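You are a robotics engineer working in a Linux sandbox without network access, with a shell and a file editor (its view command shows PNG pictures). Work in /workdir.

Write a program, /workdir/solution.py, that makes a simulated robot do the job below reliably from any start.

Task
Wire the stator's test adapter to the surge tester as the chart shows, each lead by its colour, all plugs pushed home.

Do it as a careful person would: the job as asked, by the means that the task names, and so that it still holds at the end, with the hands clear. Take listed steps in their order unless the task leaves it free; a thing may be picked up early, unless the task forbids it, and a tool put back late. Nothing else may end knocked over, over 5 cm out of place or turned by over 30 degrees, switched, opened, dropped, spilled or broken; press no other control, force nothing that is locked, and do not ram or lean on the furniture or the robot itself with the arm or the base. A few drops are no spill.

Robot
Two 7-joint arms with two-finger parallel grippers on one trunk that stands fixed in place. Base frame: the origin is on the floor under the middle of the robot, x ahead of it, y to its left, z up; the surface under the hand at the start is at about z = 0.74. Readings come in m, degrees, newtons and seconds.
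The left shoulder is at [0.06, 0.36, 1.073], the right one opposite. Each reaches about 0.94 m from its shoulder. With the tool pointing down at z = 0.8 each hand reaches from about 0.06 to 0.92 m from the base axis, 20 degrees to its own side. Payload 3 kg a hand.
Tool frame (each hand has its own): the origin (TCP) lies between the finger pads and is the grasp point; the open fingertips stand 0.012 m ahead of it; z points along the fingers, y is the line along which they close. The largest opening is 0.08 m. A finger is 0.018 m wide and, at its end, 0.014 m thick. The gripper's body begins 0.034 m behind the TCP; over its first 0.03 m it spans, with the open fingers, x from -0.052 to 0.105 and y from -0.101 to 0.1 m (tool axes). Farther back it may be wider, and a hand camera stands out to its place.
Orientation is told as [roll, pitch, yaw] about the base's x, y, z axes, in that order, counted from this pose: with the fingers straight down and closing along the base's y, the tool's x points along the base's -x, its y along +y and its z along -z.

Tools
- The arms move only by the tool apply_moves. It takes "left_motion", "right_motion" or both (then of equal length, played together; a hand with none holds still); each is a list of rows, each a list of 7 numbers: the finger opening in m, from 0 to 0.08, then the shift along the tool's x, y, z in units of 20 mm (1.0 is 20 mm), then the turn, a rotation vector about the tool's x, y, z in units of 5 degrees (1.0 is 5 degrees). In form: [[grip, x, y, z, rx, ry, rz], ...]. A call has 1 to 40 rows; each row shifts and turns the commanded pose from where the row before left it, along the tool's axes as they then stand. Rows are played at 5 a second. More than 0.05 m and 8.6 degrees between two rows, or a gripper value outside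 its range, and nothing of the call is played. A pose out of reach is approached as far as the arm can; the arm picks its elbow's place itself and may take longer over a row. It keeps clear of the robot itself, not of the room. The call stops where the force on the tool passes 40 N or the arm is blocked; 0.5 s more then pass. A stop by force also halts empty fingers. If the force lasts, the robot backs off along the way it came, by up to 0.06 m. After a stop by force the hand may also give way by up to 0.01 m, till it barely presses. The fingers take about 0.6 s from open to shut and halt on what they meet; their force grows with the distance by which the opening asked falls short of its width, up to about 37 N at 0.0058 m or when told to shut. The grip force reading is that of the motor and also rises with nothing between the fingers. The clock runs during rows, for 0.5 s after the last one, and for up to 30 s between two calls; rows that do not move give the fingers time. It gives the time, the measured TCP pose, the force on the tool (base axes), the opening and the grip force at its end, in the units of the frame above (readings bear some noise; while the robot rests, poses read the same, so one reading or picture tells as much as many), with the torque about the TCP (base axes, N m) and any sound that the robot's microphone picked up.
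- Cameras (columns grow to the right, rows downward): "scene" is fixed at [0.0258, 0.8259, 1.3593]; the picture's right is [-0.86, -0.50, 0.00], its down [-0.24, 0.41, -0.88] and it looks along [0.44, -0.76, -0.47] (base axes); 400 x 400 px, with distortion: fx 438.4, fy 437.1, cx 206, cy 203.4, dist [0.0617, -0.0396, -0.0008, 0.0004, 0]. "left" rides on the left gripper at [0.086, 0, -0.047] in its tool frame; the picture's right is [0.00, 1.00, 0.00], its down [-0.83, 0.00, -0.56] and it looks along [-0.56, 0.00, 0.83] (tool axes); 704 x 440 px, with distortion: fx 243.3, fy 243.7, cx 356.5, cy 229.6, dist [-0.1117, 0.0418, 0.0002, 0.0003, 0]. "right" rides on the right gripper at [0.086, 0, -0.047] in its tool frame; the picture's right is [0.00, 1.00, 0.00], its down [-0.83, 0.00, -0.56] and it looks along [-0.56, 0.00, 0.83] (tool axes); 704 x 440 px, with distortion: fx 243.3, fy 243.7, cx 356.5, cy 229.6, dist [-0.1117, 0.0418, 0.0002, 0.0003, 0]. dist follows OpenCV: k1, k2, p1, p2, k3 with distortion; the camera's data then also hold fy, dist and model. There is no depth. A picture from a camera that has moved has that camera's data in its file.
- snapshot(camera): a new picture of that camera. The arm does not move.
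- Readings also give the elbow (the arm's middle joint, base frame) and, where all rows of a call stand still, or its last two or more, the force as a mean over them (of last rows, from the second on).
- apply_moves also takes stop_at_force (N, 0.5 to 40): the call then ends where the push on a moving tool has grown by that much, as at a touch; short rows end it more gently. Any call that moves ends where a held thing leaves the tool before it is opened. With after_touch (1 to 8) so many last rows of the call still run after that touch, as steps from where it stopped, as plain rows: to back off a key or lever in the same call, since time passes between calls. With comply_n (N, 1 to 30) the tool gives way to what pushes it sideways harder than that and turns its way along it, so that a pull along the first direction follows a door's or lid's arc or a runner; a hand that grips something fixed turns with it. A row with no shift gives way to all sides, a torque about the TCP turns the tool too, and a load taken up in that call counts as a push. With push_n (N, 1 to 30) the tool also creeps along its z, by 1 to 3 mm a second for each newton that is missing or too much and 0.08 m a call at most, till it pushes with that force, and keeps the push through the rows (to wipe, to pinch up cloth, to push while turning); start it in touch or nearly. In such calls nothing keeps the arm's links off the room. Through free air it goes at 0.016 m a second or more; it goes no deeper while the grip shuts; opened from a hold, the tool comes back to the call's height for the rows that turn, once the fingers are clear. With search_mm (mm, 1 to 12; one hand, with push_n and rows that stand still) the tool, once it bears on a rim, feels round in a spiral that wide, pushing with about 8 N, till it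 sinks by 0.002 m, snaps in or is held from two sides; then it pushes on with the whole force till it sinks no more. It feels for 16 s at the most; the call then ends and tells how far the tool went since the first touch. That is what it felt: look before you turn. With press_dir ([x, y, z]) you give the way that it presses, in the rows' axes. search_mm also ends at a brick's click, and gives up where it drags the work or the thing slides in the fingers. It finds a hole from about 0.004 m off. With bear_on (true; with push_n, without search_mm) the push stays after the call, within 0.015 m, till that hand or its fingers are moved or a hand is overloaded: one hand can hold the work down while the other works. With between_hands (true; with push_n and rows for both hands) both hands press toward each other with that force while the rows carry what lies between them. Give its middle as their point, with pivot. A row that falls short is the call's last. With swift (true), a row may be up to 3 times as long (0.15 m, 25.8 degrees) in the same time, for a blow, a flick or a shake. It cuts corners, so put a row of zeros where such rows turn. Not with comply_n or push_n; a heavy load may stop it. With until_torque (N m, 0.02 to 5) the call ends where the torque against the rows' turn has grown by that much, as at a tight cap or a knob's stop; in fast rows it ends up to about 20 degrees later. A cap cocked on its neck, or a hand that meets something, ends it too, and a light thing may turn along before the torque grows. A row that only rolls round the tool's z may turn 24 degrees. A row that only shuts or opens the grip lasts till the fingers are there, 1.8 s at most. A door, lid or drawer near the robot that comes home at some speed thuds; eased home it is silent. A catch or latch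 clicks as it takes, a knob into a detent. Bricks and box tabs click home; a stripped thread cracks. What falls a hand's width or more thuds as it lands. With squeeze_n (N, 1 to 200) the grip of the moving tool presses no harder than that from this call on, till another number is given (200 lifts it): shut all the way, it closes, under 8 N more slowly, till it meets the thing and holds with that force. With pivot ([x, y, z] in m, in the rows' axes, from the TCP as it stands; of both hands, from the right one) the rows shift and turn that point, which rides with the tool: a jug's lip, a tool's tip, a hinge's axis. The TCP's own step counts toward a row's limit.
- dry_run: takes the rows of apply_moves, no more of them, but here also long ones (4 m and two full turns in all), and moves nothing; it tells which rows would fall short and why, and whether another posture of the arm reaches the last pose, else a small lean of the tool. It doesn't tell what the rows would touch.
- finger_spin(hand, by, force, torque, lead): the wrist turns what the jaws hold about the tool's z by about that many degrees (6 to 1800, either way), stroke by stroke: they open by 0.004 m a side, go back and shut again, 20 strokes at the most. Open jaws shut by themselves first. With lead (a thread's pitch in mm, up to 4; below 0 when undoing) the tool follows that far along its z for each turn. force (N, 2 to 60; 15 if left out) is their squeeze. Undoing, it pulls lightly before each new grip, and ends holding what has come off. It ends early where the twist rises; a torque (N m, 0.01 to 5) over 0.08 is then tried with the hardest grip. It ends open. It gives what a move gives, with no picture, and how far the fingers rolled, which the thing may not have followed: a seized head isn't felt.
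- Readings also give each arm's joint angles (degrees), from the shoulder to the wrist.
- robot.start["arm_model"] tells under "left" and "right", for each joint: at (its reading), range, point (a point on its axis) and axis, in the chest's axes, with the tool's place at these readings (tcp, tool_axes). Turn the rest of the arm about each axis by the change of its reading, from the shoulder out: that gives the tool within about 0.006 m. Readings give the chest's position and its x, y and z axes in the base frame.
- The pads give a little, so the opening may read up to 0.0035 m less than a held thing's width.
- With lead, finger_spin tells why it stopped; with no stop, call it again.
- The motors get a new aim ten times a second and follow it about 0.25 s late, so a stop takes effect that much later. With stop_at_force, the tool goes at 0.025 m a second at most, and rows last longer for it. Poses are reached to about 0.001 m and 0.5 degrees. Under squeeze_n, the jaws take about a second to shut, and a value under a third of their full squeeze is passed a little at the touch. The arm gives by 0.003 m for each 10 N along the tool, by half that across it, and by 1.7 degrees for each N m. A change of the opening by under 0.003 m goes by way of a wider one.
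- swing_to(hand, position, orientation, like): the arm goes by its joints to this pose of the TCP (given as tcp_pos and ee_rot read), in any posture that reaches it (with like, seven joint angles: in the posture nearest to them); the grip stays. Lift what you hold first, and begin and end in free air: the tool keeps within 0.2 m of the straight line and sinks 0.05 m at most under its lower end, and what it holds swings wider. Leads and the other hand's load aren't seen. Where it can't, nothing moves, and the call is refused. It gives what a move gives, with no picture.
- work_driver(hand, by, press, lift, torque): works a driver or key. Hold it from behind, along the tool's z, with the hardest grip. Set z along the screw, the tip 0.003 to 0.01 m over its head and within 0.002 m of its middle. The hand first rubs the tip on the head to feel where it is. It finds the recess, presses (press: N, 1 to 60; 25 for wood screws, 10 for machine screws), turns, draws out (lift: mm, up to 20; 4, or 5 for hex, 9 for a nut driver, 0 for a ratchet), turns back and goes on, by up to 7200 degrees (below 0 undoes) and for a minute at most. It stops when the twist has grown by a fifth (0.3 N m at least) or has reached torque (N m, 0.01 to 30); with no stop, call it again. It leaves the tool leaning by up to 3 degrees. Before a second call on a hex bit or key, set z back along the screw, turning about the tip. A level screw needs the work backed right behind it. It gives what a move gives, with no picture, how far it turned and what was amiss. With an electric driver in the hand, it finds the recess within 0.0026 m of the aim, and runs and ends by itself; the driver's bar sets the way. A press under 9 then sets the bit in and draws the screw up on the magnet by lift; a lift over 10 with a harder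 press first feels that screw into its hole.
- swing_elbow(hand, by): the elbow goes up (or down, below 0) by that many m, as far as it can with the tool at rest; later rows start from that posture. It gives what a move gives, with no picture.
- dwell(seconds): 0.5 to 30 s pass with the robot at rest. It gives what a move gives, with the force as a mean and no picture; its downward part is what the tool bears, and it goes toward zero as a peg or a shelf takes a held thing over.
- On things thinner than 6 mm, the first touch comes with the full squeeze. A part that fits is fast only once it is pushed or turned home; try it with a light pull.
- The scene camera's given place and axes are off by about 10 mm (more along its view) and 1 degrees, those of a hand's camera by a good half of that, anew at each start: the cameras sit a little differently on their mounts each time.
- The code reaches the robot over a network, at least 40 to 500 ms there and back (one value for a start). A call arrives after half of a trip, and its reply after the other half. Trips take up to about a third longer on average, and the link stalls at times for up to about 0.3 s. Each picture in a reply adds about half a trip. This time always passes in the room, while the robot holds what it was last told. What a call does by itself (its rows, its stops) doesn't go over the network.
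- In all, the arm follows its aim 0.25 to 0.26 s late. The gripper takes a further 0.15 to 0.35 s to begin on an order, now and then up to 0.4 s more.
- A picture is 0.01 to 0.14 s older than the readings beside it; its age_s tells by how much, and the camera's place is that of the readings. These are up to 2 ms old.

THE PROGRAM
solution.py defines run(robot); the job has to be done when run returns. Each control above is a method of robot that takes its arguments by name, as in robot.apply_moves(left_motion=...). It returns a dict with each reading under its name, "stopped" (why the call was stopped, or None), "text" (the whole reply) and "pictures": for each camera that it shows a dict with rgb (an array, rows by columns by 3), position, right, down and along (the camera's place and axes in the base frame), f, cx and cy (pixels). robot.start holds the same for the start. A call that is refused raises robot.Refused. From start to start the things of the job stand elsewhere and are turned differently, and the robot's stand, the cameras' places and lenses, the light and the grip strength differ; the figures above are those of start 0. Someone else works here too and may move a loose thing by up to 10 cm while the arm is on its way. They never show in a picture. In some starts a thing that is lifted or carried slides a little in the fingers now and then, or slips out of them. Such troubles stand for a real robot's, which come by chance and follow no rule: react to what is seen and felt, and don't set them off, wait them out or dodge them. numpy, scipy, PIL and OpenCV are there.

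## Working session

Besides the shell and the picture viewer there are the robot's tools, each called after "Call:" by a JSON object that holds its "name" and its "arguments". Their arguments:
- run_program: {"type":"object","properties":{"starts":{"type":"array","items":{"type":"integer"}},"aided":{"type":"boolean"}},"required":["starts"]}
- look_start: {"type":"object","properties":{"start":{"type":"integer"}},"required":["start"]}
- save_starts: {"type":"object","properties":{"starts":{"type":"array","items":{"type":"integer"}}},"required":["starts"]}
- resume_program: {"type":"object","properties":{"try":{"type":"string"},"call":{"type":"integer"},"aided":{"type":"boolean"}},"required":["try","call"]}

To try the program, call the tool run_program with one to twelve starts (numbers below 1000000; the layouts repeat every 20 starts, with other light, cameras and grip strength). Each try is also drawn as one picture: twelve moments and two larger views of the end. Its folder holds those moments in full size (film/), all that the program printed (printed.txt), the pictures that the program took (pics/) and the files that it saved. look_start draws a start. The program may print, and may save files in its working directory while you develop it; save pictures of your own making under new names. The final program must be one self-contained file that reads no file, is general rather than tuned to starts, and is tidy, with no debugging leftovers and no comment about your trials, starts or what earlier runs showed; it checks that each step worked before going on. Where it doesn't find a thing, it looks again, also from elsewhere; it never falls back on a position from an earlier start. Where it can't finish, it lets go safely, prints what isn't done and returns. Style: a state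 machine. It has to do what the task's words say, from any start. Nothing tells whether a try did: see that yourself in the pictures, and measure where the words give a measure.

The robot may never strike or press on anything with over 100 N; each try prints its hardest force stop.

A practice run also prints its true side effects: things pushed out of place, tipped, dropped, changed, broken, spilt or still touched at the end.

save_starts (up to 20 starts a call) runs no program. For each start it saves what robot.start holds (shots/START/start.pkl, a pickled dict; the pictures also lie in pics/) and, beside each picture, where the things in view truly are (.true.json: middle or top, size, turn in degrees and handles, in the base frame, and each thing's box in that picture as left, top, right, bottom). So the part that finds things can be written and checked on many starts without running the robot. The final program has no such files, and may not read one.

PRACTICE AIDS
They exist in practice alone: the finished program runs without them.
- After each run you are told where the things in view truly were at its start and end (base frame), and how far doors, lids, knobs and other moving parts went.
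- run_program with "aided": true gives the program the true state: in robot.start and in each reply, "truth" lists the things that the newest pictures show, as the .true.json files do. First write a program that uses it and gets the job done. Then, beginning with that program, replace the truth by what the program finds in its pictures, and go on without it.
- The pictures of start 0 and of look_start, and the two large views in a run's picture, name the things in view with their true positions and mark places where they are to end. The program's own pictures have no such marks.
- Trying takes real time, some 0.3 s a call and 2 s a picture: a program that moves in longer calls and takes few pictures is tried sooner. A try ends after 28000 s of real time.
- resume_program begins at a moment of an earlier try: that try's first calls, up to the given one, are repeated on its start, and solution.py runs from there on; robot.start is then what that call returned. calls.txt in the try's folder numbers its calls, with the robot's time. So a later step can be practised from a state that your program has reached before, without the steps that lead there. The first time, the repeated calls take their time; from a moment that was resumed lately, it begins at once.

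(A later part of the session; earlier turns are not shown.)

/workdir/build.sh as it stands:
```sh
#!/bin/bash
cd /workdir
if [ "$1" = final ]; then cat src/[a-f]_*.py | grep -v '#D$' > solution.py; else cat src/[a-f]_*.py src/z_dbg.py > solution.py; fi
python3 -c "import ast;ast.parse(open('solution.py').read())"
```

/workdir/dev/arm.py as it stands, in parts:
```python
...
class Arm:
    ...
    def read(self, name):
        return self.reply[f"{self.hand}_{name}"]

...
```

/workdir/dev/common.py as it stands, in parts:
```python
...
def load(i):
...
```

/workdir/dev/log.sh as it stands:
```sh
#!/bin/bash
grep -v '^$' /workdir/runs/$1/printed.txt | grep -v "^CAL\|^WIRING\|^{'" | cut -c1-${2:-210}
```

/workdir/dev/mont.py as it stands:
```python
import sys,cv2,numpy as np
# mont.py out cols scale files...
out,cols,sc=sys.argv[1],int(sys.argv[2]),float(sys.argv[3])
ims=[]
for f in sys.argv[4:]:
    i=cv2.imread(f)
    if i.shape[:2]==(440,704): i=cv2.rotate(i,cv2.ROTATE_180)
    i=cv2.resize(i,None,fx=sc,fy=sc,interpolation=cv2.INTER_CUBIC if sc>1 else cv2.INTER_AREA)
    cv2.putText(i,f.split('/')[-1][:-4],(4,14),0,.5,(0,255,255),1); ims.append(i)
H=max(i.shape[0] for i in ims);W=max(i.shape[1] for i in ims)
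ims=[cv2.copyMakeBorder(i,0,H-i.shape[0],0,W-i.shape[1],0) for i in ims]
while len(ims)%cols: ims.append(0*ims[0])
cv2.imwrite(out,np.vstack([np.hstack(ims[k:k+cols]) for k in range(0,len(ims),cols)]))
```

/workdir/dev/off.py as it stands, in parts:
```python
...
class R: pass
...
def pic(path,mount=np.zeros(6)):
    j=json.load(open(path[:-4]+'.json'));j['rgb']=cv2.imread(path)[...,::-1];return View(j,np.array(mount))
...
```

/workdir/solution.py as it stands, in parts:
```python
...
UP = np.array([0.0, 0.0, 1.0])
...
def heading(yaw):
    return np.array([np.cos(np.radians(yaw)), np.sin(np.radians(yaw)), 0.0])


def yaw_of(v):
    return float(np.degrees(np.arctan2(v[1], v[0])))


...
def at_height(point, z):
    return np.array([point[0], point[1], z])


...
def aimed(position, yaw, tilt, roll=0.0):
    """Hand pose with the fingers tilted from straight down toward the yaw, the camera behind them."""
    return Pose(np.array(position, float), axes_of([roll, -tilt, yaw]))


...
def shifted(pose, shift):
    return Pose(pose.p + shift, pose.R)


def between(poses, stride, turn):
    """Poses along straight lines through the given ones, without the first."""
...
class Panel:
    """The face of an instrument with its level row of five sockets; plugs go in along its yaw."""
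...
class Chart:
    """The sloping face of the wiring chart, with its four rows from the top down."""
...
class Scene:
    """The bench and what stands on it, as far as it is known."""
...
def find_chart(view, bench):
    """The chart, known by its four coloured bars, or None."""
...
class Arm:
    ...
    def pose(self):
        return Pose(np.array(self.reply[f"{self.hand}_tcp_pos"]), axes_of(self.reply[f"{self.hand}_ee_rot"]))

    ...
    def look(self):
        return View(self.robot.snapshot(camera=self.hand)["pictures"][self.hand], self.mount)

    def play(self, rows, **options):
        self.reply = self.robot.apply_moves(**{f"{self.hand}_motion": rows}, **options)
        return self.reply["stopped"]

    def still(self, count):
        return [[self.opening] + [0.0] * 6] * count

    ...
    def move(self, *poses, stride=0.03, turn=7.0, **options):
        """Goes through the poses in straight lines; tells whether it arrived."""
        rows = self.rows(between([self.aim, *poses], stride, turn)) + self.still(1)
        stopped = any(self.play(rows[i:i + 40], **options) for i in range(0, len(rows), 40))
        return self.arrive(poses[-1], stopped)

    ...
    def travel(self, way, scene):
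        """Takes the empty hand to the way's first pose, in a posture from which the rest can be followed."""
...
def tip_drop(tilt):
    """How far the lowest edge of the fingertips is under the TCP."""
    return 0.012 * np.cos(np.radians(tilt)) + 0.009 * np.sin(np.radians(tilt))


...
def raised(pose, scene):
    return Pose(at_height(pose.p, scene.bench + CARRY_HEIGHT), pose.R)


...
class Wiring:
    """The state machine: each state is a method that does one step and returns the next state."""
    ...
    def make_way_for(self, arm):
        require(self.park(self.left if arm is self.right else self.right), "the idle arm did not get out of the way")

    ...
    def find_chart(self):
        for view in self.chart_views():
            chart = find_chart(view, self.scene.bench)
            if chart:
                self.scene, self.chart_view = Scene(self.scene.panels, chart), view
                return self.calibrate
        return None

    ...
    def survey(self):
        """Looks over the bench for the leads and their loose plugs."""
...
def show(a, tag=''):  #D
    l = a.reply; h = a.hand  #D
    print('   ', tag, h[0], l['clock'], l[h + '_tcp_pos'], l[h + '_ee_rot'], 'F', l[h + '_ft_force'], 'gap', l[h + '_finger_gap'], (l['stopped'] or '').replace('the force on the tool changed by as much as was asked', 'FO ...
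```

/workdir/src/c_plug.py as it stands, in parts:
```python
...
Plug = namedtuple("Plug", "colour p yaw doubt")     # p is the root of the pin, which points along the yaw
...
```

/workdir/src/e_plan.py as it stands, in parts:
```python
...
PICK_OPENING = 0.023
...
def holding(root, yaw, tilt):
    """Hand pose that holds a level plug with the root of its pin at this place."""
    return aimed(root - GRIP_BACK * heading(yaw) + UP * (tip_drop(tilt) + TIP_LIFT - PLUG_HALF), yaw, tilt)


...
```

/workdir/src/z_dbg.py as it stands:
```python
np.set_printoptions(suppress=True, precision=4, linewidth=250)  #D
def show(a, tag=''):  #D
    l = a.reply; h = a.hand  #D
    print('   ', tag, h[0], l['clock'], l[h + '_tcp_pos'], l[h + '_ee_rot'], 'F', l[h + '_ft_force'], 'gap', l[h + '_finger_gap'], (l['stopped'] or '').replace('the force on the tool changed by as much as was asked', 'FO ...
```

```bash
cd /workdir && for r in 011_start21 011_start24; do echo == $r; dev/log.sh $r 190 | grep -v "^    close\|carried\|down r\|down l\|swept"; done; ls runs/011_start31/pics | tail -30
```

```text
== 011_start21
SURVEY 1 73.1 g(0.500 0.359 86 0.01) y(0.575 -0.303 -87 0.02) y(0.530 0.325 95 0.02) g(0.442 -0.379 -95 0.02) r(0.662 -0.434 -87 0.02) b(0.546 -0.414 -90 0.02) r(0.623 0.194 95 0.03) b(0.544
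    rt:0.65/0/0 ra:0.69/0/0 ba:0.77/0/1 yt:0.78/0/0 ya:0.93/47/0 bt:0.95/52/0 ga:1.28/0/3 gt:1.31/0/1
SWEEP left red tester [ 0.621  -0.049   0.7567] [ 0.465  -0.049   0.7558]
SURVEY 2 97.2 r(0.597 0.149 41 0.01) g(0.499 0.358 86 0.01) y(0.531 0.319 87 0.02) g(0.442 -0.379 -95 0.02) b(0.547 0.200 61 0.02) r(0.648 -0.387 -76 0.02) b(0.548 -0.404 -79 0.02) y(0.572 -
    rt:0.69/0/0 ra:0.73/0/0 ba:0.79/0/0 yt:0.80/0/0 ya:0.85/21/0 bt:0.96/51/1 ga:1.29/0/3 gt:1.31/0/1
SWEEP right red tester [0.553  0.098  0.7567] [0.465  0.098  0.7558]
SURVEY 3 128.2 g(0.501 0.354 76 0.01) y(0.530 0.306 67 0.01) g(0.443 -0.378 -95 0.02) r(0.648 -0.388 -76 0.02) y(0.569 -0.285 -59 0.02) b(0.548 -0.404 -79 0.03) b(0.514 0.189 48 0.03) r(0.50
    ra:0.80/0/0 ba:0.81/0/0 yt:0.82/0/1 ya:0.82/9/0 rt:1.00/67/1 bt:1.02/204/1 ga:1.30/0/3 gt:1.32/0/1
SWEEP right red adapter [ 0.615  -0.304   0.7568] [ 0.4649 -0.304   0.7558]
SURVEY 4 156.8 g(0.501 0.354 76 0.01) y(0.530 0.306 67 0.01) r(0.509 -0.423 -109 0.02) b(0.488 -0.411 -60 0.02) y(0.454 -0.300 -103 0.03) g(0.444 -0.378 -85 0.03) b(0.513 0.196 51 0.03) r(0.
    ra:0.83/3/3 yt:0.85/0/1 ba:0.86/0/3 rt:1.01/89/1 ya:1.05/68/3 bt:1.07/213/1 gt:1.34/0/1 ga:1.55/59/3
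PICK right red adapter 20
    shut r 173.1 [0.518, -0.3967, 0.7564] [0.0, -20.0, -110.0] F [0.4, 0.7, 0.5] gap 0.0121  
    pushed short -0.2 r 189.6 [0.6077, -0.1246, 0.7996] [-0.2, -20.1, 0.3] F [-1.0, 0.1, -0.4] gap 0.0121 stopped in row 22 (right hand): FORCE ['heard: snap']
SURVEY 5 201.0 g(0.501 0.354 76 0.01) y(0.530 0.305 67 0.01) g(0.443 -0.378 -85 0.02) b(0.488 -0.411 -62 0.03) b(0.508 0.201 60 0.03) r(0.523 0.201 67 0.03) y(0.459 -0.309 -88 0.04)
    yt:0.85/0/1 ba:0.86/0/3 rt:0.89/107/1 bt:1.06/141/1 ya:1.07/70/3 gt:1.34/0/1 ga:1.50/45/3
PICK left yellow tester 28
    shut l 216.8 [0.5177, 0.2815, 0.7564] [0.0, -28.0, 67.3] F [-0.3, -1.1, -0.7] gap 0.0125  
    pushed short -0.3 l 229.8 [0.6061, 0.1144, 0.7996] [0.1, -27.9, 0.1] F [-1.0, -0.6, 1.1] gap 0.0123 stopped in row 20 (left hand): FORCE ['heard: snap']
SURVEY 6 236.9 g(0.500 0.345 70 0.01) g(0.444 -0.378 -85 0.02) b(0.487 -0.413 -64 0.03) r(0.523 0.201 70 0.03) y(0.461 -0.309 -83 0.03) b(0.508 0.202 60 0.03)
    ba:0.86/0/3 rt:0.89/103/1 ya:0.89/67/3 bt:1.06/87/1 gt:1.34/0/1 ga:1.46/36/3
PICK right blue adapter 20
    shut r 257.2 [0.4751, -0.3872, 0.7562] [-0.2, -20.0, -64.1] F [-0.5, 1.0, -0.2] gap 0.0119  
    pushed short -1.3 r 270.6 [0.6079, -0.2153, 0.7998] [0.2, -19.7, 0.4] F [-3.8, 2.9, 0.5] gap 0.0122 stopped in row 22 (right hand): FORCE ['heard: snap']
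SURVEY 7 282.3 g(0.500 0.345 71 0.01) b(0.501 0.193 70 0.02) g(0.444 -0.378 -84 0.02) r(0.522 0.202 70 0.02) y(0.463 -0.307 -75 0.03)
    ya:0.77/31/3 bt:0.88/65/1 rt:0.89/108/1 ga:1.32/0/3 gt:1.34/0/1
PICK right yellow adapter 20
    touched r 296.8 [0.4536, -0.2797, 0.7581] [0.1, -20.4, -76.3] F [0.3, -0.1, 0.8] gap 0.0228 stopped in row 13 (right hand): FORCE 
    shut r 299.3 [0.4537, -0.2797, 0.7587] [0.2, -20.4, -76.3] F [0.7, 0.8, 0.9] gap 0.0125  
    pushed short 0.5 r 312.6 [0.6072, -0.1699, 0.8021] [0.0, -19.5, 0.2] F [-2.3, 0.6, 0.9] gap 0.0125 stopped in row 21 (right hand): FORCE ['heard: snap']
SURVEY 8 324.1 g(0.500 0.345 70 0.01) b(0.501 0.195 71 0.02) g(0.443 -0.377 -87 0.02) r(0.522 0.202 70 0.03)
    bt:0.88/65/1 rt:0.89/109/1 ga:1.32/0/3 gt:1.34/0/1
PICK left blue tester 28
    touched l 337.5 [0.4911, 0.1689, 0.761] [0.0, -28.1, 70.4] F [-0.5, -0.4, 0.5] gap 0.0232 stopped in row 11 (left hand): FORCE 
    shut l 340.2 [0.4911, 0.1688, 0.7613] [-0.1, -28.1, 70.9] F [-1.1, 0.1, 0.9] gap 0.0116  
    pushed short 0.5 l 353.0 [0.6063, 0.0694, 0.8049] [0.0, -27.8, 0.6] F [-3.8, 0.9, 0.3] gap 0.0116 stopped in row 20 (left hand): FORCE ['heard: snap']
SURVEY 9 360.1 g(0.500 0.345 70 0.01) r(0.519 0.203 67 0.01) g(0.443 -0.377 -87 0.02)
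    rt:0.65/0/1 ga:1.32/0/3 gt:1.34/0/1
PICK left red tester 28
    touched l 377.6 [0.5086, 0.1783, 0.7555] [-1.1, -27.7, 68.2] F [-1.6, 0.1, 1.9] gap 0.0228 stopped in row 13 (left hand): FORCE 
    shut l 380.2 [0.5089, 0.1789, 0.7567] [-1.2, -27.7, 68.1] F [-1.1, 0.1, 1.3] gap 0.0124  
    pushed short 0.2 l 392.7 [0.6075, 0.1601, 0.7997] [0.3, -27.3, -0.2] F [-1.1, -0.2, 0.4] gap 0.0121 stopped in row 21 (left hand): FORCE ['heard: snap']
SURVEY 10 399.7 g(0.500 0.345 70 0.01) g(0.443 -0.377 -87 0.02)
    ga:1.32/0/3 gt:1.34/0/1
PICK right green adapter 20
    shut r 420.9 [0.4418, -0.3499, 0.7565] [-0.1, -20.1, -87.8] F [-0.8, -0.8, -0.2] gap 0.0124  
    pushed short -1.0 r 434.9 [0.6087, -0.3048, 0.8] [-0.1, -19.8, 0.3] F [-0.3, 0.6, 1.0] gap 0.012 stopped in row 22 (right hand): FORCE ['heard: snap']
SURVEY 11 445.9 g(0.489 0.313 70 0.01)
    gt:1.13/0/1
PICK left green tester 28
    shut l 461.3 [0.4802, 0.2862, 0.7551] [-0.6, -28.0, 70.8] F [0.2, 1.1, -0.6] gap 0.0122  
    pushed short 1.7 l 474.2 [0.6053, 0.2052, 0.7983] [-0.2, -28.7, 0.1] F [-3.1, 2.4, 1.8] gap 0.0122 stopped in row 20 (left hand): FORCE ['heard: snap']
SURVEY 12 481.3
      fit red tester 0.016 -0.000294349270886735 [ 0.0001 -0.0003 -1.4307]
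      fit red tester 0.016 -0.00029255547267775794 [ 0.0001 -0.0003 -1.4282]
OUT End(colour='red', kind='tester') -0.000294349270886735
      fit yellow tester 0.027 0.00039755285753094655 [ 0.0003 -0.0002 -3.3008]
      fit yellow tester 0.027 0.00039849258081392155 [ 0.0003 -0.0002 -3.2344]
OUT End(colour='yellow', kind='tester') 0.00039849258081392155
      fit blue tester 0.014 -0.00029086650872010297 [ 0.0004  0.0002 -0.6841]
      fit blue tester 0.014 -0.00028845490766328703 [ 0.0004  0.0002 -0.7221]
OUT End(colour='blue', kind='tester') -0.00029086650872010297
      fit green tester 0.022 -0.000514916968579165 [ 0.0001 -0.0005  2.4894]
      fit green tester 0.022 -0.0005121356717431927 [ 0.0001 -0.0005  2.4939]
OUT End(colour='green', kind='tester') -0.0005121356717431927
      fit red adapter 0.024 -0.0006350060758174787 [-0.0003 -0.0011 -9.5095]
      fit red adapter 0.023 -0.0006126367072913572 [-0.0003 -0.0011 -9.5204]
OUT End(colour='red', kind='adapter') -0.0006126367072913572
      fit yellow adapter 0.053 0.00021353544168199078 [-0.0002 -0.0002  2.7403]
      fit yellow adapter 0.054 0.00014699282961955218 [-0.0002 -0.0003  2.8417]
OUT End(colour='yellow', kind='adapter') 0.00021353544168199078
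      fit blue adapter 0.076 -0.00017922389740724056 [ 0.0001 -0.0001 -4.8501]
      fit blue adapter 0.075 -0.00015268994521648246 [ 0.0001 -0.0001 -4.7986]
OUT End(colour='blue', kind='adapter') -0.00015268994521648246
      fit green adapter 0.035 -0.00028103061490199503 [ 0.     -0.0005  4.6825]
      fit green adapter 0.035 -0.0002725156802728893 [ 0.     -0.0005  4.546 ]
OUT End(colour='green', kind='adapter') -0.0002725156802728893
open []
== 011_start24
SURVEY 1 70.0 r(0.526 -0.564 -87 0.01) r(0.469 0.059 96 0.01) y(0.487 -0.617 -95 0.01) y(0.526 0.009 87 0.01) g(0.375 -0.596 -96 0.01) g(0.440 0.137 88 0.02) b(0.482 -0.538 -82 0.03) b(0.371
    yt:0.71/0/0 rt:0.74/0/0 ra:0.77/0/0 ya:0.77/0/3 bt:0.83/0/1 ba:1.03/46/0 gt:1.30/0/1 ga:1.32/0/3
SWEEP left yellow tester [ 0.533  -0.07    0.7567] [ 0.4149 -0.0702  0.7558]
SURVEY 2 89.6 y(0.487 -0.617 -94 0.01) r(0.526 -0.558 -81 0.01) g(0.375 -0.596 -96 0.01) g(0.443 0.139 67 0.02) b(0.481 -0.538 -82 0.03) r(0.442 0.055 70 0.03) y(0.433 0.006 75 0.03) b(0.371
    ra:0.82/0/0 ya:0.82/0/3 bt:0.83/0/1 rt:0.87/22/1 yt:1.00/80/1 ba:1.05/50/0 gt:1.31/0/1 ga:1.32/0/3
SWEEP right red adapter [ 0.5246 -0.48    0.7567] [ 0.4157 -0.4802  0.7558]
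SURVEY 3 120.4 r(0.428 -0.564 -90 0.01) g(0.375 -0.596 -95 0.01) b(0.392 -0.549 -94 0.02) g(0.442 0.139 67 0.02) y(0.443 -0.621 -67 0.02) r(0.441 0.056 70 0.03) y(0.433 0.008 79 0.03) b(0.37
    bt:0.85/0/1 ya:0.85/0/3 rt:0.92/30/1 yt:1.03/79/1 ra:1.08/79/3 ba:1.11/64/3 gt:1.31/0/1 ga:1.32/0/3
PICK right blue tester 28
    shut r 137.6 [0.3722, 0.0555, 0.7551] [0.2, -28.3, 93.7] F [-0.7, -0.3, -0.2] gap 0.0121  
    pushed short 0.5 r 151.8 [0.5565, -0.0795, 0.7985] [0.0, -28.1, -0.1] F [-1.0, -0.9, 2.5] gap 0.0121 stopped in row 21 (right hand): FORCE ['heard: snap']
SURVEY 4 170.3 g(0.375 -0.596 -95 0.01) r(0.428 -0.564 -90 0.01) b(0.394 -0.536 -95 0.01) g(0.443 0.139 67 0.02) y(0.443 -0.620 -67 0.02) y(0.434 0.008 79 0.03) r(0.441 0.056 71 0.03)
    ya:0.85/0/3 ba:0.91/64/3 rt:0.92/30/1 yt:1.03/95/1 ra:1.08/76/3 gt:1.31/0/1 ga:1.33/0/3
PICK right yellow adapter 20
    shut r 188.7 [0.4321, -0.5947, 0.7559] [0.0, -20.0, -67.1] F [-0.4, 0.5, 0.0] gap 0.0124  
    pushed short 0.5 r 202.4 [0.5568, -0.3202, 0.7994] [0.2, -20.1, 0.1] F [0.5, 0.0, 0.2] gap 0.0123 stopped in row 22 (right hand): FORCE ['heard: snap']
SURVEY 5 216.0 r(0.430 -0.565 -90 0.01) g(0.375 -0.596 -95 0.01) b(0.395 -0.537 -93 0.02) g(0.440 0.136 72 0.02) y(0.432 0.000 84 0.02) r(0.441 0.056 72 0.03)
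    ba:0.79/29/3 ra:0.84/0/3 yt:0.87/89/1 rt:0.92/28/1 gt:1.32/0/1 ga:1.34/0/3
PICK right blue adapter 20
    touched r 230.9 [0.396, -0.5101, 0.7582] [0.0, -20.1, -93.6] F [-0.3, -0.3, 1.0] gap 0.023 stopped in row 13 (right hand): FORCE 
    shut r 233.5 [0.3962, -0.5103, 0.759] [0.0, -20.1, -93.6] F [-1.3, -0.2, -0.2] gap 0.0121  
    pushed short -0.7 r 247.5 [0.5576, -0.3647, 0.8024] [0.0, -19.6, 0.1] F [-0.4, -0.7, -0.4] gap 0.0121 stopped in row 22 (right hand): FORCE ['heard: snap']
SURVEY 6 259.3 r(0.431 -0.565 -90 0.01) g(0.377 -0.592 -87 0.02) g(0.439 0.133 73 0.02) r(0.441 0.056 72 0.02) y(0.430 -0.000 86 0.02)
    ra:0.84/0/3 yt:0.87/100/1 rt:0.93/30/1 gt:1.33/0/1 ga:1.35/0/3
PICK right red adapter 20
    shut r 276.4 [0.4307, -0.5377, 0.7556] [0.5, -20.1, -91.6] F [0.5, 0.5, -1.0] gap 0.0124  
    pushed short -1.4 r 291.3 [0.5577, -0.2748, 0.799] [0.1, -19.9, 0.2] F [-0.8, -1.5, 0.3] gap 0.0124 stopped in row 22 (right hand): FORCE ['heard: snap']
SURVEY 7 303.4 g(0.377 -0.592 -86 0.01) g(0.439 0.133 73 0.02) y(0.433 -0.003 88 0.02) r(0.436 0.053 79 0.02)
    rt:0.78/33/1 yt:0.87/61/1 gt:1.34/0/1 ga:1.35/0/3
PICK right red tester 28
    touched r 319.6 [0.43, 0.0269, 0.7589] [-0.4, -27.8, 79.3] F [-0.5, -0.2, 1.0] gap 0.0228 stopped in row 12 (right hand): FORCE 
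    shut r 322.2 [0.43, 0.0269, 0.7591] [-0.5, -27.8, 79.3] F [0.5, -0.2, 0.3] gap 0.0121  
    pushed short -2.1 r 335.0 [0.5583, 0.0101, 0.8022] [0.4, -28.1, -0.1] F [-1.7, 0.1, 0.3] gap 0.0121 stopped in row 22 (right hand): FORCE ['heard: snap']
SURVEY 8 348.6 y(0.434 -0.003 88 0.01) g(0.378 -0.590 -82 0.02) g(0.439 0.134 77 0.02)
    yt:0.66/7/1 gt:1.33/0/1 ga:1.35/0/3
PICK right yellow tester 28
    shut r 366.2 [0.4334, -0.0306, 0.7553] [0.1, -28.0, 88.0] F [0.1, 0.3, -0.4] gap 0.0123  
    pushed short 0.6 r 379.4 [0.5561, -0.0349, 0.7986] [0.0, -28.1, 0.2] F [-0.7, -0.3, 1.8] gap 0.0122 stopped in row 21 (right hand): FORCE ['heard: snap']
SURVEY 9 392.9 g(0.378 -0.589 -82 0.01) g(0.439 0.133 77 0.02)
    gt:1.34/0/1 ga:1.35/0/3
PICK left green tester 28
    touched l 405.8 [0.4268, 0.1066, 0.7554] [0.7, -27.8, 77.0] F [-0.5, 0.7, 0.4] gap 0.0231 stopped in row 13 (left hand): FORCE 
    shut l 408.4 [0.4269, 0.1063, 0.7563] [0.7, -27.8, 77.0] F [0.8, 0.2, 0.7] gap 0.0124  
    pushed short 0.9 l 421.1 [0.5561, 0.055, 0.7994] [0.2, -27.7, 0.0] F [-0.2, -0.4, -0.7] gap 0.0123 stopped in row 21 (left hand): FORCE ['heard: snap']
SURVEY 10 427.9 g(0.375 -0.567 -81 0.02)
    ga:1.13/0/3
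PICK right green adapter 20
    shut r 447.2 [0.3701, -0.5399, 0.756] [0.1, -20.1, -81.5] F [-0.7, 0.1, -0.4] gap 0.0121  
    pushed short -0.6 r 460.9 [0.5577, -0.4551, 0.7993] [0.0, -19.9, 0.0] F [-0.9, 0.3, -0.8] gap 0.012 stopped in row 22 (right hand): FORCE ['heard: snap']
SURVEY 11 472.7
      fit red tester 0.024 -0.0002941271285573931 [ 0.0002 -0.0001 -0.4132]
      fit red tester 0.025 -0.0002811847796213053 [ 0.0002 -0.0001 -0.3835]
OUT End(colour='red', kind='tester') -0.0002941271285573931
      fit yellow tester 0.025 -0.00012062561597110236 [ 0.0002 -0.     -2.733 ]
      fit yellow tester 0.024 -6.963284877226951e-05 [ 0.0002 -0.     -2.7222]
OUT End(colour='yellow', kind='tester') -6.963284877226951e-05
      fit blue tester 0.018 -0.0005812997385033602 [ 0.0002 -0.     -0.9527]
      fit blue tester 0.018 -0.0005596392599629112 [ 0.0002 -0.     -0.912 ]
OUT End(colour='blue', kind='tester') -0.0005812997385033602
      fit green tester 0.03 -0.00044482484899102665 [ 0.0001 -0.0005  2.322 ]
      fit green tester 0.03 -0.0004247217872665361 [ 0.0001 -0.0005  2.2923]
OUT End(colour='green', kind='tester') -0.00044482484899102665
      fit red adapter 0.017 -0.0004925827811657689 [ 0.     -0.0004 -9.9014]
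      fit red adapter 0.017 -0.000491447896437857 [ 0.     -0.0004 -9.192 ]
OUT End(colour='red', kind='adapter') -0.0004925827811657689
      fit yellow adapter 0.041 0.00011131654213282709 [-0.0001  0.0001  3.3347]
      fit yellow adapter 0.041 0.00016843483664254547 [-0.0001  0.0001  4.1809]
OUT End(colour='yellow', kind='adapter') 0.00016843483664254547
      fit blue adapter 0.075 -3.235054084123638e-05 [-0.0002  0.0004 -3.9428]
      fit blue adapter 0.075 -3.861221482863442e-05 [-0.0002  0.0004 -3.9686]
OUT End(colour='blue', kind='adapter') -3.861221482863442e-05
      fit green adapter 0.037 -0.000442065674667271 [-0.     -0.0002 10.2693]
      fit green adapter 0.037 -0.00043474899952292145 [-0.     -0.0002 10.0336]
OUT End(colour='green', kind='adapter') -0.00043474899952292145
open []
313_right.json
313_right.png
315_left.json
315_left.png
318_right.json
318_right.png
325_right.json
325_right.png
327_left.json
327_left.png
330_right.json
330_right.png
336_right.json
336_right.png
338_left.json
338_left.png
342_right.json
342_right.png
348_right.json
348_right.png
351_left.json
351_left.png
354_right.json
354_right.png
361_right.json
361_right.png
363_left.json
363_left.png
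366_right.json
366_right.png
```

```bash
cd /workdir && ls runs/011_start31/pics/*.png | sed 's/.*\///' | tr '\n' ' '; sed -n 1,12p runs/011_start31/calls.txt | cut -c1-200; python3 dev/mont.py /tmp/m.png 2 1 runs/011_start31/pics/361_right.png runs/011_start31/pics/366_right.png
```

```text
000_left.png 000_right.png 000_scene.png 006_left.png 009_left.png 013_left.png 017_left.png 019_left.png 022_left.png 024_left.png 028_right.png 031_right.png 035_right.png 037_right.png 040_right.png 042_right.png 045_left.png 057_right.png 059_left.png 072_right.png 075_left.png 079_left.png 083_left.png 086_left.png 093_left.png 095_left.png 097_right.png 101_right.png 107_right.png 109_right.png 116_right.png 119_right.png 121_left.png 125_right.png 130_right.png 133_right.png 139_right.png 142_right.png 144_left.png 148_right.png 154_right.png 157_left.png 160_left.png 166_left.png 168_right.png 171_right.png 178_right.png 180_left.png 184_right.png 190_right.png 192_left.png 196_left.png 200_left.png 202_left.png 209_left.png 211_left.png 213_right.png 217_right.png 223_right.png 225_left.png 229_right.png 235_right.png 237_left.png 241_right.png 247_right.png 249_left.png 253_right.png 259_right.png 261_left.png 265_right.png 269_right.png 271_right.png 277_right.png 280_right.png 282_left.png 285_left.png 290_left.png 292_left.png 299_left.png 301_left.png 303_right.png 306_right.png 313_right.png 315_left.png 318_right.png 325_right.png 327_left.png 330_right.png 336_right.png 338_left.png 342_right.png 348_right.png 351_left.png 354_right.png 361_right.png 363_left.png 366_right.png 1 1.6 s apply_moves
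2 3.5 s apply_moves
3 6.6 s apply_moves
4 9.6 s apply_moves
5 9.7 s snapshot
6 13.3 s swing_to
7 13.5 s snapshot
8 17.5 s swing_to
9 19.0 s apply_moves
10 19.1 s snapshot
11 24.0 s swing_to
12 25.7 s apply_moves
```

View /tmp/m.png

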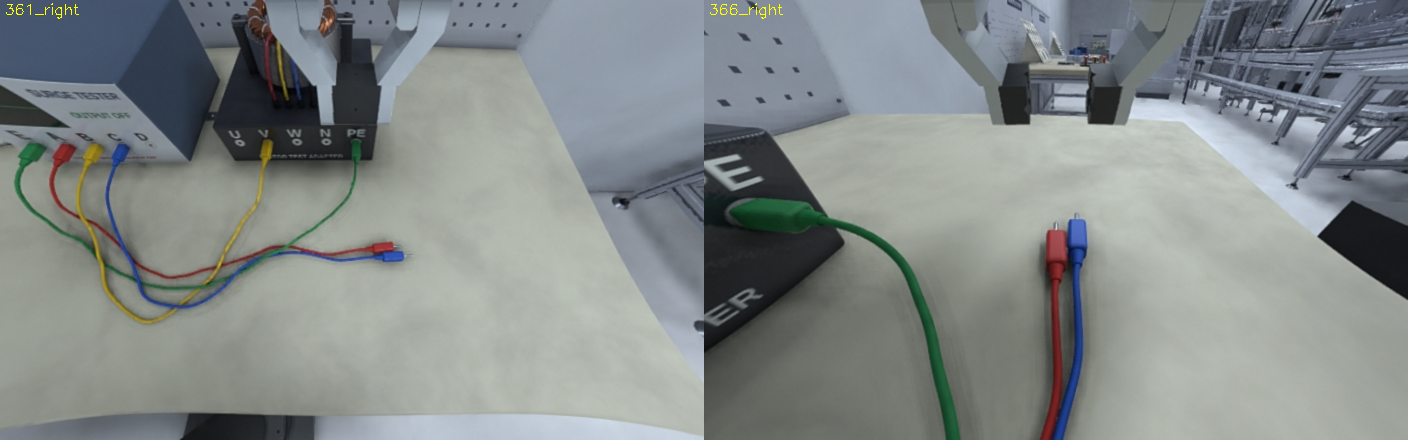

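```bash
cd /workdir && sed -n 156,166p runs/011_start31/calls.txt; tail -22 runs/011_start31/calls.txt; grep "^CAL\|^WIRING" runs/011_start31/printed.txt | cut -c1-900; ls runs/011_start31; cat dev/off.py; cat dev/mont.py
```

```text
156 353.1 s apply_moves
157 353.3 s snapshot
158 357.7 s apply_moves
159 357.9 s snapshot
160 362.2 s apply_moves
161 366.4 s apply_moves
162 366.6 s snapshot
163 368.4 s apply_moves
164 371.6 s apply_moves
165 373.3 s apply_moves
166 373.4 s snapshot
306 681.5 s snapshot
307 687.1 s apply_moves
308 691.0 s apply_moves
309 691.1 s snapshot
310 692.9 s apply_moves
311 694.7 s apply_moves
312 695.9 s apply_moves
313 697.4 s apply_moves
314 701.1 s apply_moves
315 701.3 s snapshot
316 705.7 s apply_moves
317 705.9 s snapshot
318 711.6 s apply_moves
319 715.3 s apply_moves
320 715.5 s snapshot
321 717.2 s apply_moves
322 719.8 s apply_moves
323 721.1 s apply_moves
324 722.5 s apply_moves
325 724.5 s apply_moves
326 727.4 s swing_to
327 730.5 s apply_moves
CAL [('l', 't', 5), ('l', 't', 5), ('l', 't', 5), ('l', 't', 5), ('l', 'a', 5), ('r', 'a', 5), ('r', 'a', 5), ('r', 'a', 5), ('r', 'a', 5), ('r', 't', 5)] {'left': array([-0.001 ,  0.0008,  0.0029,  0.0005, -0.003 , -0.0047]), 'right': array([ 0.0032, -0.0021, -0.0005, -0.0101,  0.003 ,  0.0001])} {'tester': (array([0.5846, 0.065 , 0.7895]), 0.10348235267864946), 'adapter': (array([ 0.5845, -0.2652,  0.7895]), 0.10351788188439445)} 0.0002665012456406809
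WIRING {End(colour='red', kind='tester'): 1, End(colour='yellow', kind='tester'): 2, End(colour='blue', kind='tester'): 3, End(colour='green', kind='tester'): 0, End(colour='red', kind='adapter'): 0, End(colour='yellow', kind='adapter'): 1, End(colour='blue', kind='adapter'): 2, End(colour='green', kind='adapter'): 4}
calls.txt
film
film.png
pics
printed.txt
solution.py
import pickle,time,os
exec(open('solution.py').read())
class R: pass
def setup(i):
    r=R();r.start=pickle.load(open(f'shots/{i}/start.pkl','rb'));J=Wiring(r)
    L={n:(h,p) for n,h,p,_ in pickle.load(open(f'data/{i}/log.pkl','rb'))};cal=pickle.load(open(f'data/{i}/cal.pkl','rb'))
    if not os.path.exists(f'data/cal{i}.pkl'):
        V={n:View(p,cal[h[0]][0]) for n,(h,p) in L.items()}
        S=Scene({k:Panel(k,*v) for k,v in {**cal['l'][1],**cal['r'][1]}.items()})
        m,P,d=adjust([s for n in V if 'cal' in n for s in sight_sockets(L[n][0],V[n],S)],S.panels)
        pickle.dump((m,{k:(p.centre,p.yaw) for k,p in P.items()}),open(f'data/cal{i}.pkl','wb'))
    m,P=pickle.load(open(f'data/cal{i}.pkl','rb'));V={n:View(p,m[h]) for n,(h,p) in L.items()}
    J.scene=Scene({k:Panel(k,*v) for k,v in P.items()},find_chart(V['chart0'],.74))
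    J.wiring={End(c,k):j for c,js in zip(('red','yellow','blue','green'),((1,0),(2,1),(3,2),(0,4))) for k,j in zip(INSTRUMENTS,js)}
    J.take_in([V['l_over'],V['r_over']]);return J,V
import json,glob
def pic(path,mount=np.zeros(6)):
    j=json.load(open(path[:-4]+'.json'));j['rgb']=cv2.imread(path)[...,::-1];return View(j,np.array(mount))
np.set_printoptions(suppress=True,precision=4,linewidth=200)
import sys,cv2,numpy as np
# mont.py out cols scale files...
out,cols,sc=sys.argv[1],int(sys.argv[2]),float(sys.argv[3])
ims=[]
for f in sys.argv[4:]:
    i=cv2.imread(f)
    if i.shape[:2]==(440,704): i=cv2.rotate(i,cv2.ROTATE_180)
    i=cv2.resize(i,None,fx=sc,fy=sc,interpolation=cv2.INTER_CUBIC if sc>1 else cv2.INTER_AREA)
    cv2.putText(i,f.split('/')[-1][:-4],(4,14),0,.5,(0,255,255),1); ims.append(i)
H=max(i.shape[0] for i in ims);W=max(i.shape[1] for i in ims)
ims=[cv2.copyMakeBorder(i,0,H-i.shape[0],0,W-i.shape[1],0) for i in ims]
while len(ims)%cols: ims.append(0*ims[0])
cv2.imwrite(out,np.vstack([np.hstack(ims[k:k+cols]) for k in range(0,len(ims),cols)]))
```

```bash
cd /workdir && cat > dev/resume.py <<'E'
# resume.py RUN body.py : builds solution.py = sources + state of that run + body (defines go(job))
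import sys,re,glob,subprocess
subprocess.run('./build.sh',check=True)
exec(open('dev/off.py').read())
run,body=sys.argv[1:3]
txt=open(f'runs/{run}/printed.txt').read().split('\n')
cal=[l for l in txt if l.startswith('CAL')][-1];wir=[l for l in txt if l.startswith('WIRING')][-1][7:]
array=np.array
m,P=[eval(x) for x in re.findall(r'\{.*?\}',cal)]
for f in sorted(glob.glob(f'runs/{run}/pics/*_left.png'))[1:8]:
    c=find_chart(pic(f,m['left']),.74)
    if c: break
yaw=yaw_of(c.right)+90;foot=c.rows[0]-0.202*c.slope
open('solution.py','a').write(f'''
def run(robot):
    array=np.array
    job=Wiring(robot)
    job.scene=Scene({{k:Panel(k,*v) for k,v in {P!r}.items()}},Chart({foot!r},{yaw}))
    for a in job.arms: a.mount={m!r}[a.hand]
    job.wiring={wir}
    try: go(job)
    finally: print('\\n'*3000)
'''+open(body).read())
E
cat > /tmp/e1.py <<'E'
def go(J):
    J.survey()
    arm=J.right
    plug=[p for p in J.plugs if p.colour=='blue'][0]
    J.make_way_for(arm)
    away=heading(plug.yaw-90)
    yaw=plug.yaw+90; tilt=15
    mid=plug.p-0.015*heading(plug.yaw)
    edge=0.012*np.sin(np.radians(tilt))-0.009*np.cos(np.radians(tilt))
    start=aimed(at_height(mid-edge*heading(yaw),J.scene.bench+0.013+tip_drop(tilt)),yaw,tilt)
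    stop=shifted(start,0.035*away)
    arm.opening=0.0
    print(arm.travel([raised(start,J.scene),start,stop],J.scene))
    arm.look()
    arm.move(shifted(start,0.008*UP))
    arm.move(shifted(start,-0.004*UP),stride=0.001,stop_at_force=3);show(arm,'touch')
    arm.look()
    rows=arm.still(3)+arm.rows(between([arm.aim,shifted(arm.aim,0.035*away)],0.003,5))
    arm.play(rows,push_n=4,press_dir=(arm.aim.R.T@-UP).tolist());show(arm,'dragged');print(arm.reply['text'][-400:])
    arm.aim=arm.pose()
    arm.look()
    arm.move(raised(arm.aim,J.scene))
    arm.look()
    J.survey()
E
python3 dev/resume.py 011_start31 /tmp/e1.py && tail -32 solution.py | head -12 | cut -c1-250
```

```text
def run(robot):
    array=np.array
    job=Wiring(robot)
    job.scene=Scene({k:Panel(k,*v) for k,v in {'tester': (array([0.5846, 0.065 , 0.7895]), 0.10348235267864946), 'adapter': (array([ 0.5845, -0.2652,  0.7895]), 0.10351788188439445)}.items()},Chart(array([0.5788, 0.3652, 0.74  ]),23.318548165982463))
    for a in job.arms: a.mount={'left': array([-0.001 ,  0.0008,  0.0029,  0.0005, -0.003 , -0.0047]), 'right': array([ 0.0032, -0.0021, -0.0005, -0.0101,  0.003 ,  0.0001])}[a.hand]
    job.wiring={End(colour='red', kind='tester'): 1, End(colour='yellow', kind='tester'): 2, End(colour='blue', kind='tester'): 3, End(colour='green', kind='tester'): 0, End(colour='red', kind='adapter'): 0, End(colour='yellow', kind='adapter'): 1, E
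    try: go(job)
    finally: print('\n'*3000)
def go(J):
    J.survey()
    arm=J.right
    plug=[p for p in J.plugs if p.colour=='blue'][0]
```

Call:
{"name": "resume_program", "arguments": {"try": "011_start31", "call": 317}}

```text
start 31: the program ran to its end; ended at 737 s after 20 calls; force stops 0; side effects: none; picture: runs/012_start31/film.png
truly, at the start (base frame, m): red test lead middle [0.52, -0.114, 0.743]; red plug middle [0.56, 0.184, 0.746], turned -97.0 degrees; red plug middle [0.459, -0.407, 0.746], turned -130.0 degrees; yellow test lead middle [0.479, -0.05, 0.743]; yellow plug middle [0.389, 0.235, 0.746], turned 0.0 degrees; yellow plug middle [0.518, -0.339, 0.746], turned -16.0 degrees; blue test lead middle [0.367, -0.107, 0.743]; blue plug middle [0.318, 0.19, 0.746], turned 138.0 degrees; blue plug middle [0.419, -0.405, 0.746], turned -91.0 degrees; green test lead middle [0.435, -0.064, 0.743]; green plug middle [0.443, 0.292, 0.746], turned 176.0 degrees; green plug middle [0.382, -0.417, 0.746], turned 175.0 degrees; wiring chart middle [0.673, 0.405, 0.873], turned -66.0 degrees
truly, at the end (base frame, m): red test lead middle [0.435, -0.103, 0.751]; red plug middle [0.572, 0.11, 0.79], turned -60.0 degrees; red plug middle [0.433, -0.395, 0.746], turned 178.0 degrees; yellow test lead middle [0.425, -0.074, 0.759]; yellow plug middle [0.572, 0.065, 0.79], turned 22.0 degrees; yellow plug middle [0.572, -0.22, 0.79], turned 106.0 degrees; blue test lead middle [0.413, -0.14, 0.753]; blue plug middle [0.572, 0.02, 0.79], turned 33.0 degrees; blue plug middle [0.405, -0.41, 0.746], turned -4.0 degrees; green test lead middle [0.437, -0.1, 0.758]; green plug middle [0.572, 0.155, 0.789], turned 22.0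 degrees; green plug middle [0.572, -0.355, 0.79], turned 157.0 degrees; wiring chart middle [0.673, 0.405, 0.873], turned -66.0 degrees
```

```bash
cd /workdir && dev/log.sh 012_start31 330; ls runs/012_start31/pics/*.png
```

```text
SURVEY 1 708.5 b(0.420 -0.421 -88 0.04) r(0.434 -0.408 -83 0.05)
True
    touch r 722.7 [0.4245, -0.4063, 0.7672] [0.1, -15.1, 2.2] F [0.2, -0.4, 0.4] gap 0.0 stopped in row 11 (right hand): FORCE 
    dragged r 726.6 [0.3905, -0.4074, 0.7665] [0.0, -15.3, 2.3] F [2.4, 1.3, 6.1] gap 0.0  
ight_ft_force: [2.4, 1.3, 6.1]
right_wrist_torque: [-0.05, -0.09, 0.02]
right_finger_gap: 0.0
right_grip_force: 25.0
right_joint angles: [-89.3, -62.6, 113.6, 161.3, 121.3, 53.0, -81.6]
right_elbow: [0.131, -0.0637, 1.1907]
right joints allow a turn about the tool's z of: [250.0, -140.0]
chest position: [0.0002, 0.0002, 1.0731]
chest axes: [[1.0, 0.0, 0.0], [0.0, 1.0, -0.0001], [0.0, 0.0001, 1.0]]
SURVEY 2 736.7 r(0.433 -0.408 -84 0.01) b(0.404 -0.424 -94 0.02)
runs/012_start31/pics/364_left.png
runs/012_start31/pics/366_right.png
runs/012_start31/pics/368_left.png
runs/012_start31/pics/372_right.png
runs/012_start31/pics/375_right.png
runs/012_start31/pics/377_right.png
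runs/012_start31/pics/379_right.png
runs/012_start31/pics/382_right.png
runs/012_start31/pics/385_left.png
```

```bash
cd /workdir && python3 dev/mont.py /tmp/m.png 2 0.8 runs/012_start31/pics/{372,375,377,379}_right.png
```

```text
(no output)
```

View /tmp/m.png

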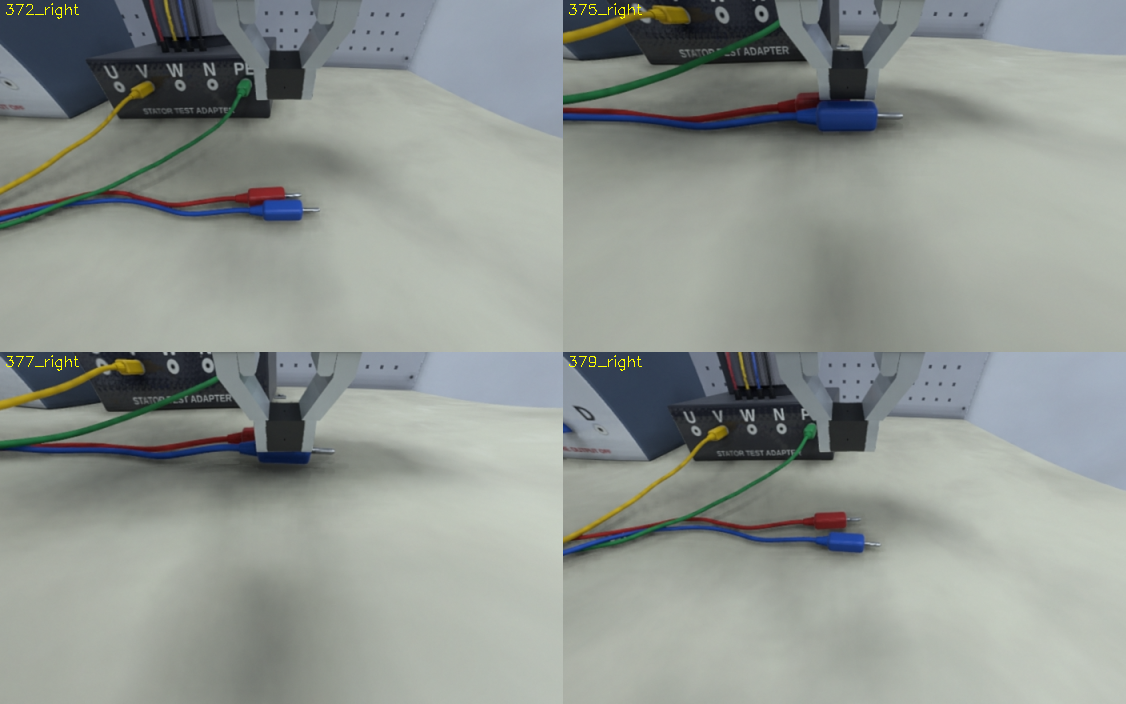

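```bash
cd /workdir && cat > /tmp/e1.py <<'E'
def drag(J,colour,yaw_off,tilt,off,dir_off,length,push):
    arm=J.right
    plug=[p for p in J.plugs if p.colour==colour][0]
    away=heading(plug.yaw+dir_off)
    yaw=plug.yaw+yaw_off
    mid=plug.p-0.015*heading(plug.yaw)+off*heading(yaw)
    edge=0.012*np.sin(np.radians(tilt))-0.009*np.cos(np.radians(tilt))
    start=aimed(at_height(mid-edge*heading(yaw),J.scene.bench+0.013+tip_drop(tilt)),yaw,tilt)
    stop=shifted(start,length*away)
    arm.opening=0.0
    print(arm.travel([raised(start,J.scene),start,stop],J.scene))
    arm.move(shifted(start,0.008*UP))
    arm.move(shifted(start,-0.004*UP),stride=0.001,stop_at_force=2);show(arm,'touch')
    arm.look()
    rows=arm.still(3)+arm.rows(between([arm.aim,shifted(arm.aim,length*away)],0.003,5))
    arm.play(rows,push_n=push,press_dir=(arm.aim.R.T@-UP).tolist());show(arm,'dragged')
    arm.aim=arm.pose()
    arm.look()
    arm.move(raised(arm.aim,J.scene))
    J.survey()
def go(J):
    J.survey()
    J.make_way_for(J.right)
    drag(J,'blue',90,28,0.004,-90,0.035,3)
    drag(J,'red',90,28,0.0,180,0.045,3)
    drag(J,'red',90,28,0.0,0,0.045,3)
    drag(J,'blue',90,5,-0.004,-90,0.035,3)
E
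python3 dev/resume.py 011_start31 /tmp/e1.py
```

```text
(no output)
```

Call:
{"name": "resume_program", "arguments": {"try": "011_start31", "call": 317}}

```text
start 31: the program ran to its end; ended at 798 s after 56 calls; force stops 0; side effects: none; picture: runs/013_start31/film.png
truly, at the start (base frame, m): red test lead middle [0.52, -0.114, 0.743]; red plug middle [0.56, 0.184, 0.746], turned -97.0 degrees; red plug middle [0.459, -0.407, 0.746], turned -130.0 degrees; yellow test lead middle [0.479, -0.05, 0.743]; yellow plug middle [0.389, 0.235, 0.746], turned 0.0 degrees; yellow plug middle [0.518, -0.339, 0.746], turned -16.0 degrees; blue test lead middle [0.367, -0.107, 0.743]; blue plug middle [0.318, 0.19, 0.746], turned 138.0 degrees; blue plug middle [0.419, -0.405, 0.746], turned -91.0 degrees; green test lead middle [0.435, -0.064, 0.743]; green plug middle [0.443, 0.292, 0.746], turned 176.0 degrees; green plug middle [0.382, -0.417, 0.746], turned 175.0 degrees; wiring chart middle [0.673, 0.405, 0.873], turned -66.0 degrees
truly, at the end (base frame, m): red test lead middle [0.436, -0.109, 0.751]; red plug middle [0.572, 0.11, 0.79], turned -62.0 degrees; red plug middle [0.429, -0.404, 0.746], turned -13.0 degrees; yellow test lead middle [0.425, -0.074, 0.759]; yellow plug middle [0.572, 0.065, 0.79], turned 22.0 degrees; yellow plug middle [0.572, -0.22, 0.79], turned 107.0 degrees; blue test lead middle [0.41, -0.142, 0.753]; blue plug middle [0.572, 0.02, 0.79], turned 34.0 degrees; blue plug middle [0.374, -0.409, 0.746], turned -16.0 degrees; green test lead middle [0.437, -0.102, 0.758]; green plug middle [0.572, 0.155, 0.789], turned 24.0 degrees; green plug middle [0.572, -0.355, 0.79], turned 156.0 degrees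; wiring chart middle [0.673, 0.405, 0.873], turned -66.0 degrees
```

```bash
cd /workdir && dev/log.sh 013_start31 230; python3 - <<'E'
import glob,json
for f in sorted(glob.glob('runs/013_start31/pics/*_right.json')):
    j=json.load(open(f))
    if j['position'][2]<0.86: print(f[:-5]+'.png',end=' ')
E
```

```text
SURVEY 1 708.5 b(0.419 -0.421 -88 0.04) r(0.434 -0.408 -83 0.05)
True
    touch r 722.7 [0.4249, -0.406, 0.7679] [-0.2, -27.8, 2.4] F [0.1, -0.6, -0.1] gap 0.0001 stopped in row 11 (right hand): FORCE 
    dragged r 726.6 [0.3899, -0.4077, 0.7682] [-0.3, -28.0, 2.4] F [0.7, -0.1, 4.2] gap 0.0001  
SURVEY 2 737.1 r(0.434 -0.408 -84 0.01) b(0.388 -0.423 -99 0.02)
True
    touch r 746.6 [0.4343, -0.3931, 0.7681] [-0.1, -28.1, 5.9] F [-1.0, -0.5, 0.1] gap 0.0001 stopped in row 11 (right hand): FORCE 
    dragged r 751.3 [0.4303, -0.3491, 0.7678] [-0.2, -28.1, 5.9] F [-1.4, -1.7, 4.0] gap 0.0001  
SURVEY 3 758.5 r(0.429 -0.391 -92 0.02) b(0.388 -0.423 -98 0.02)
True
    touch r 768.2 [0.4315, -0.3759, 0.7681] [0.1, -28.2, -1.7] F [-1.7, -0.6, -0.5] gap 0.0001 stopped in row 10 (right hand): FORCE 
    dragged r 772.7 [0.4298, -0.4203, 0.768] [0.2, -28.2, -1.7] F [-1.5, 1.4, 4.2] gap 0.0001  
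SURVEY 4 779.8 r(0.429 -0.418 -86 0.01) b(0.388 -0.423 -99 0.02)
True
    touch r 787.8 [0.3932, -0.4087, 0.7661] [-0.2, -5.0, -8.5] F [0.7, 0.0, 0.1] gap 0.0001 stopped in row 10 (right hand): FORCE 
    dragged r 791.7 [0.3589, -0.4036, 0.7662] [-0.3, -5.2, -8.4] F [0.0, 0.9, 4.8] gap 0.0001  
SURVEY 5 798.0 r(0.429 -0.418 -86 0.01) b(0.370 -0.422 -106 0.02)
runs/013_start31/pics/375_right.png runs/013_start31/pics/377_right.png runs/013_start31/pics/389_right.png runs/013_start31/pics/391_right.png runs/013_start31/pics/402_right.png runs/013_start31/pics/404_right.png runs/013_start31/pics/415_right.png runs/013_start31/pics/417_right.png 
```

```bash
cd /workdir && awk '$2>286 && $2<308' runs/011_start31/calls.txt; cat > /tmp/e1.py <<'E'
def go(J):
    arm=J.left
    print(robot_text(arm))
    plug=Plug('red',np.array([0.416,0.201,0.746]),98,0)
    grasp=holding(plug.p,plug.yaw,28)
    arm.opening=PICK_OPENING
    rows=arm.rows(between([arm.aim,shifted(grasp,0.017*UP)],0.03,7))
    print(J.robot.dry_run(left_motion=rows)['text'])
    print(arm.move(shifted(grasp,0.017*UP)),grasp.p);print(robot_text(arm))
def robot_text(a): return '\n'.join(l for l in a.reply['text'].split('\n') if not l.startswith(('right','chest')))
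E
python3 dev/resume.py 011_start31 /tmp/e1.py
```

```text
126 288.9 s apply_moves
127 289.1 s snapshot
128 293.7 s apply_moves
129 297.8 s apply_moves
130 298.0 s snapshot
131 299.9 s apply_moves
132 301.1 s apply_moves
133 302.6 s apply_moves
134 306.6 s apply_moves
135 306.7 s snapshot
```

Call:
{"name": "resume_program", "arguments": {"try": "011_start31", "call": 130}}

```text
start 31: the program ran to its end; ended at 300 s after 2 calls; force stops 0; side effects: none; picture: runs/014_start31/film.png
truly, at the start (base frame, m): red test lead middle [0.52, -0.114, 0.743]; red plug middle [0.56, 0.184, 0.746], turned -97.0 degrees; red plug middle [0.459, -0.407, 0.746], turned -130.0 degrees; yellow test lead middle [0.479, -0.05, 0.743]; yellow plug middle [0.389, 0.235, 0.746], turned 0.0 degrees; yellow plug middle [0.518, -0.339, 0.746], turned -16.0 degrees; blue test lead middle [0.367, -0.107, 0.743]; blue plug middle [0.318, 0.19, 0.746], turned 138.0 degrees; blue plug middle [0.419, -0.405, 0.746], turned -91.0 degrees; green test lead middle [0.435, -0.064, 0.743]; green plug middle [0.443, 0.292, 0.746], turned 176.0 degrees; green plug middle [0.382, -0.417, 0.746], turned 175.0 degrees; wiring chart middle [0.673, 0.405, 0.873], turned -66.0 degrees
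truly, at the end (base frame, m): red test lead middle [0.424, -0.111, 0.743]; red plug middle [0.418, 0.188, 0.746], turned 173.0 degrees; red plug middle [0.436, -0.41, 0.746], turned 119.0 degrees; yellow test lead middle [0.425, -0.073, 0.759]; yellow plug middle [0.572, 0.065, 0.79], turned 26.0 degrees; yellow plug middle [0.572, -0.22, 0.79], turned 95.0 degrees; blue test lead middle [0.402, -0.142, 0.754]; blue plug middle [0.572, 0.02, 0.79], turned 23.0 degrees; blue plug middle [0.418, -0.409, 0.746], turned -153.0 degrees; green test lead middle [0.39, -0.061, 0.743]; green plug middle [0.441, 0.291, 0.746], turned 16.0 degrees; green plug middle [0.382, -0.418, 0.746], turned 12.0 degrees; wiring chart middle [0.673, 0.405, 0.873], turned -66.0 degrees
```

```bash
cd /workdir && dev/log.sh 014_start31 400
```

```text
taken
every row is in reach
True [0.4199 0.1733 0.7558]
clock: 299.7
left_tcp_pos: [0.4214, 0.1725, 0.7727]
left_ee_rot: [0.0, -28.0, 98.2]
left_ft_force: [-0.1, 0.2, -0.1]
left_wrist_torque: [-0.02, 0.03, 0.04]
left_finger_gap: 0.0231
left_grip_force: 0.0
left_joint angles: [-63.1, -78.1, 109.7, 134.9, 65.0, 66.3, 93.4]
left_elbow: [-0.0127, 0.0413, 1.1122]
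left joints allow a turn about the tool's z of: [360.0, -30.0]
```

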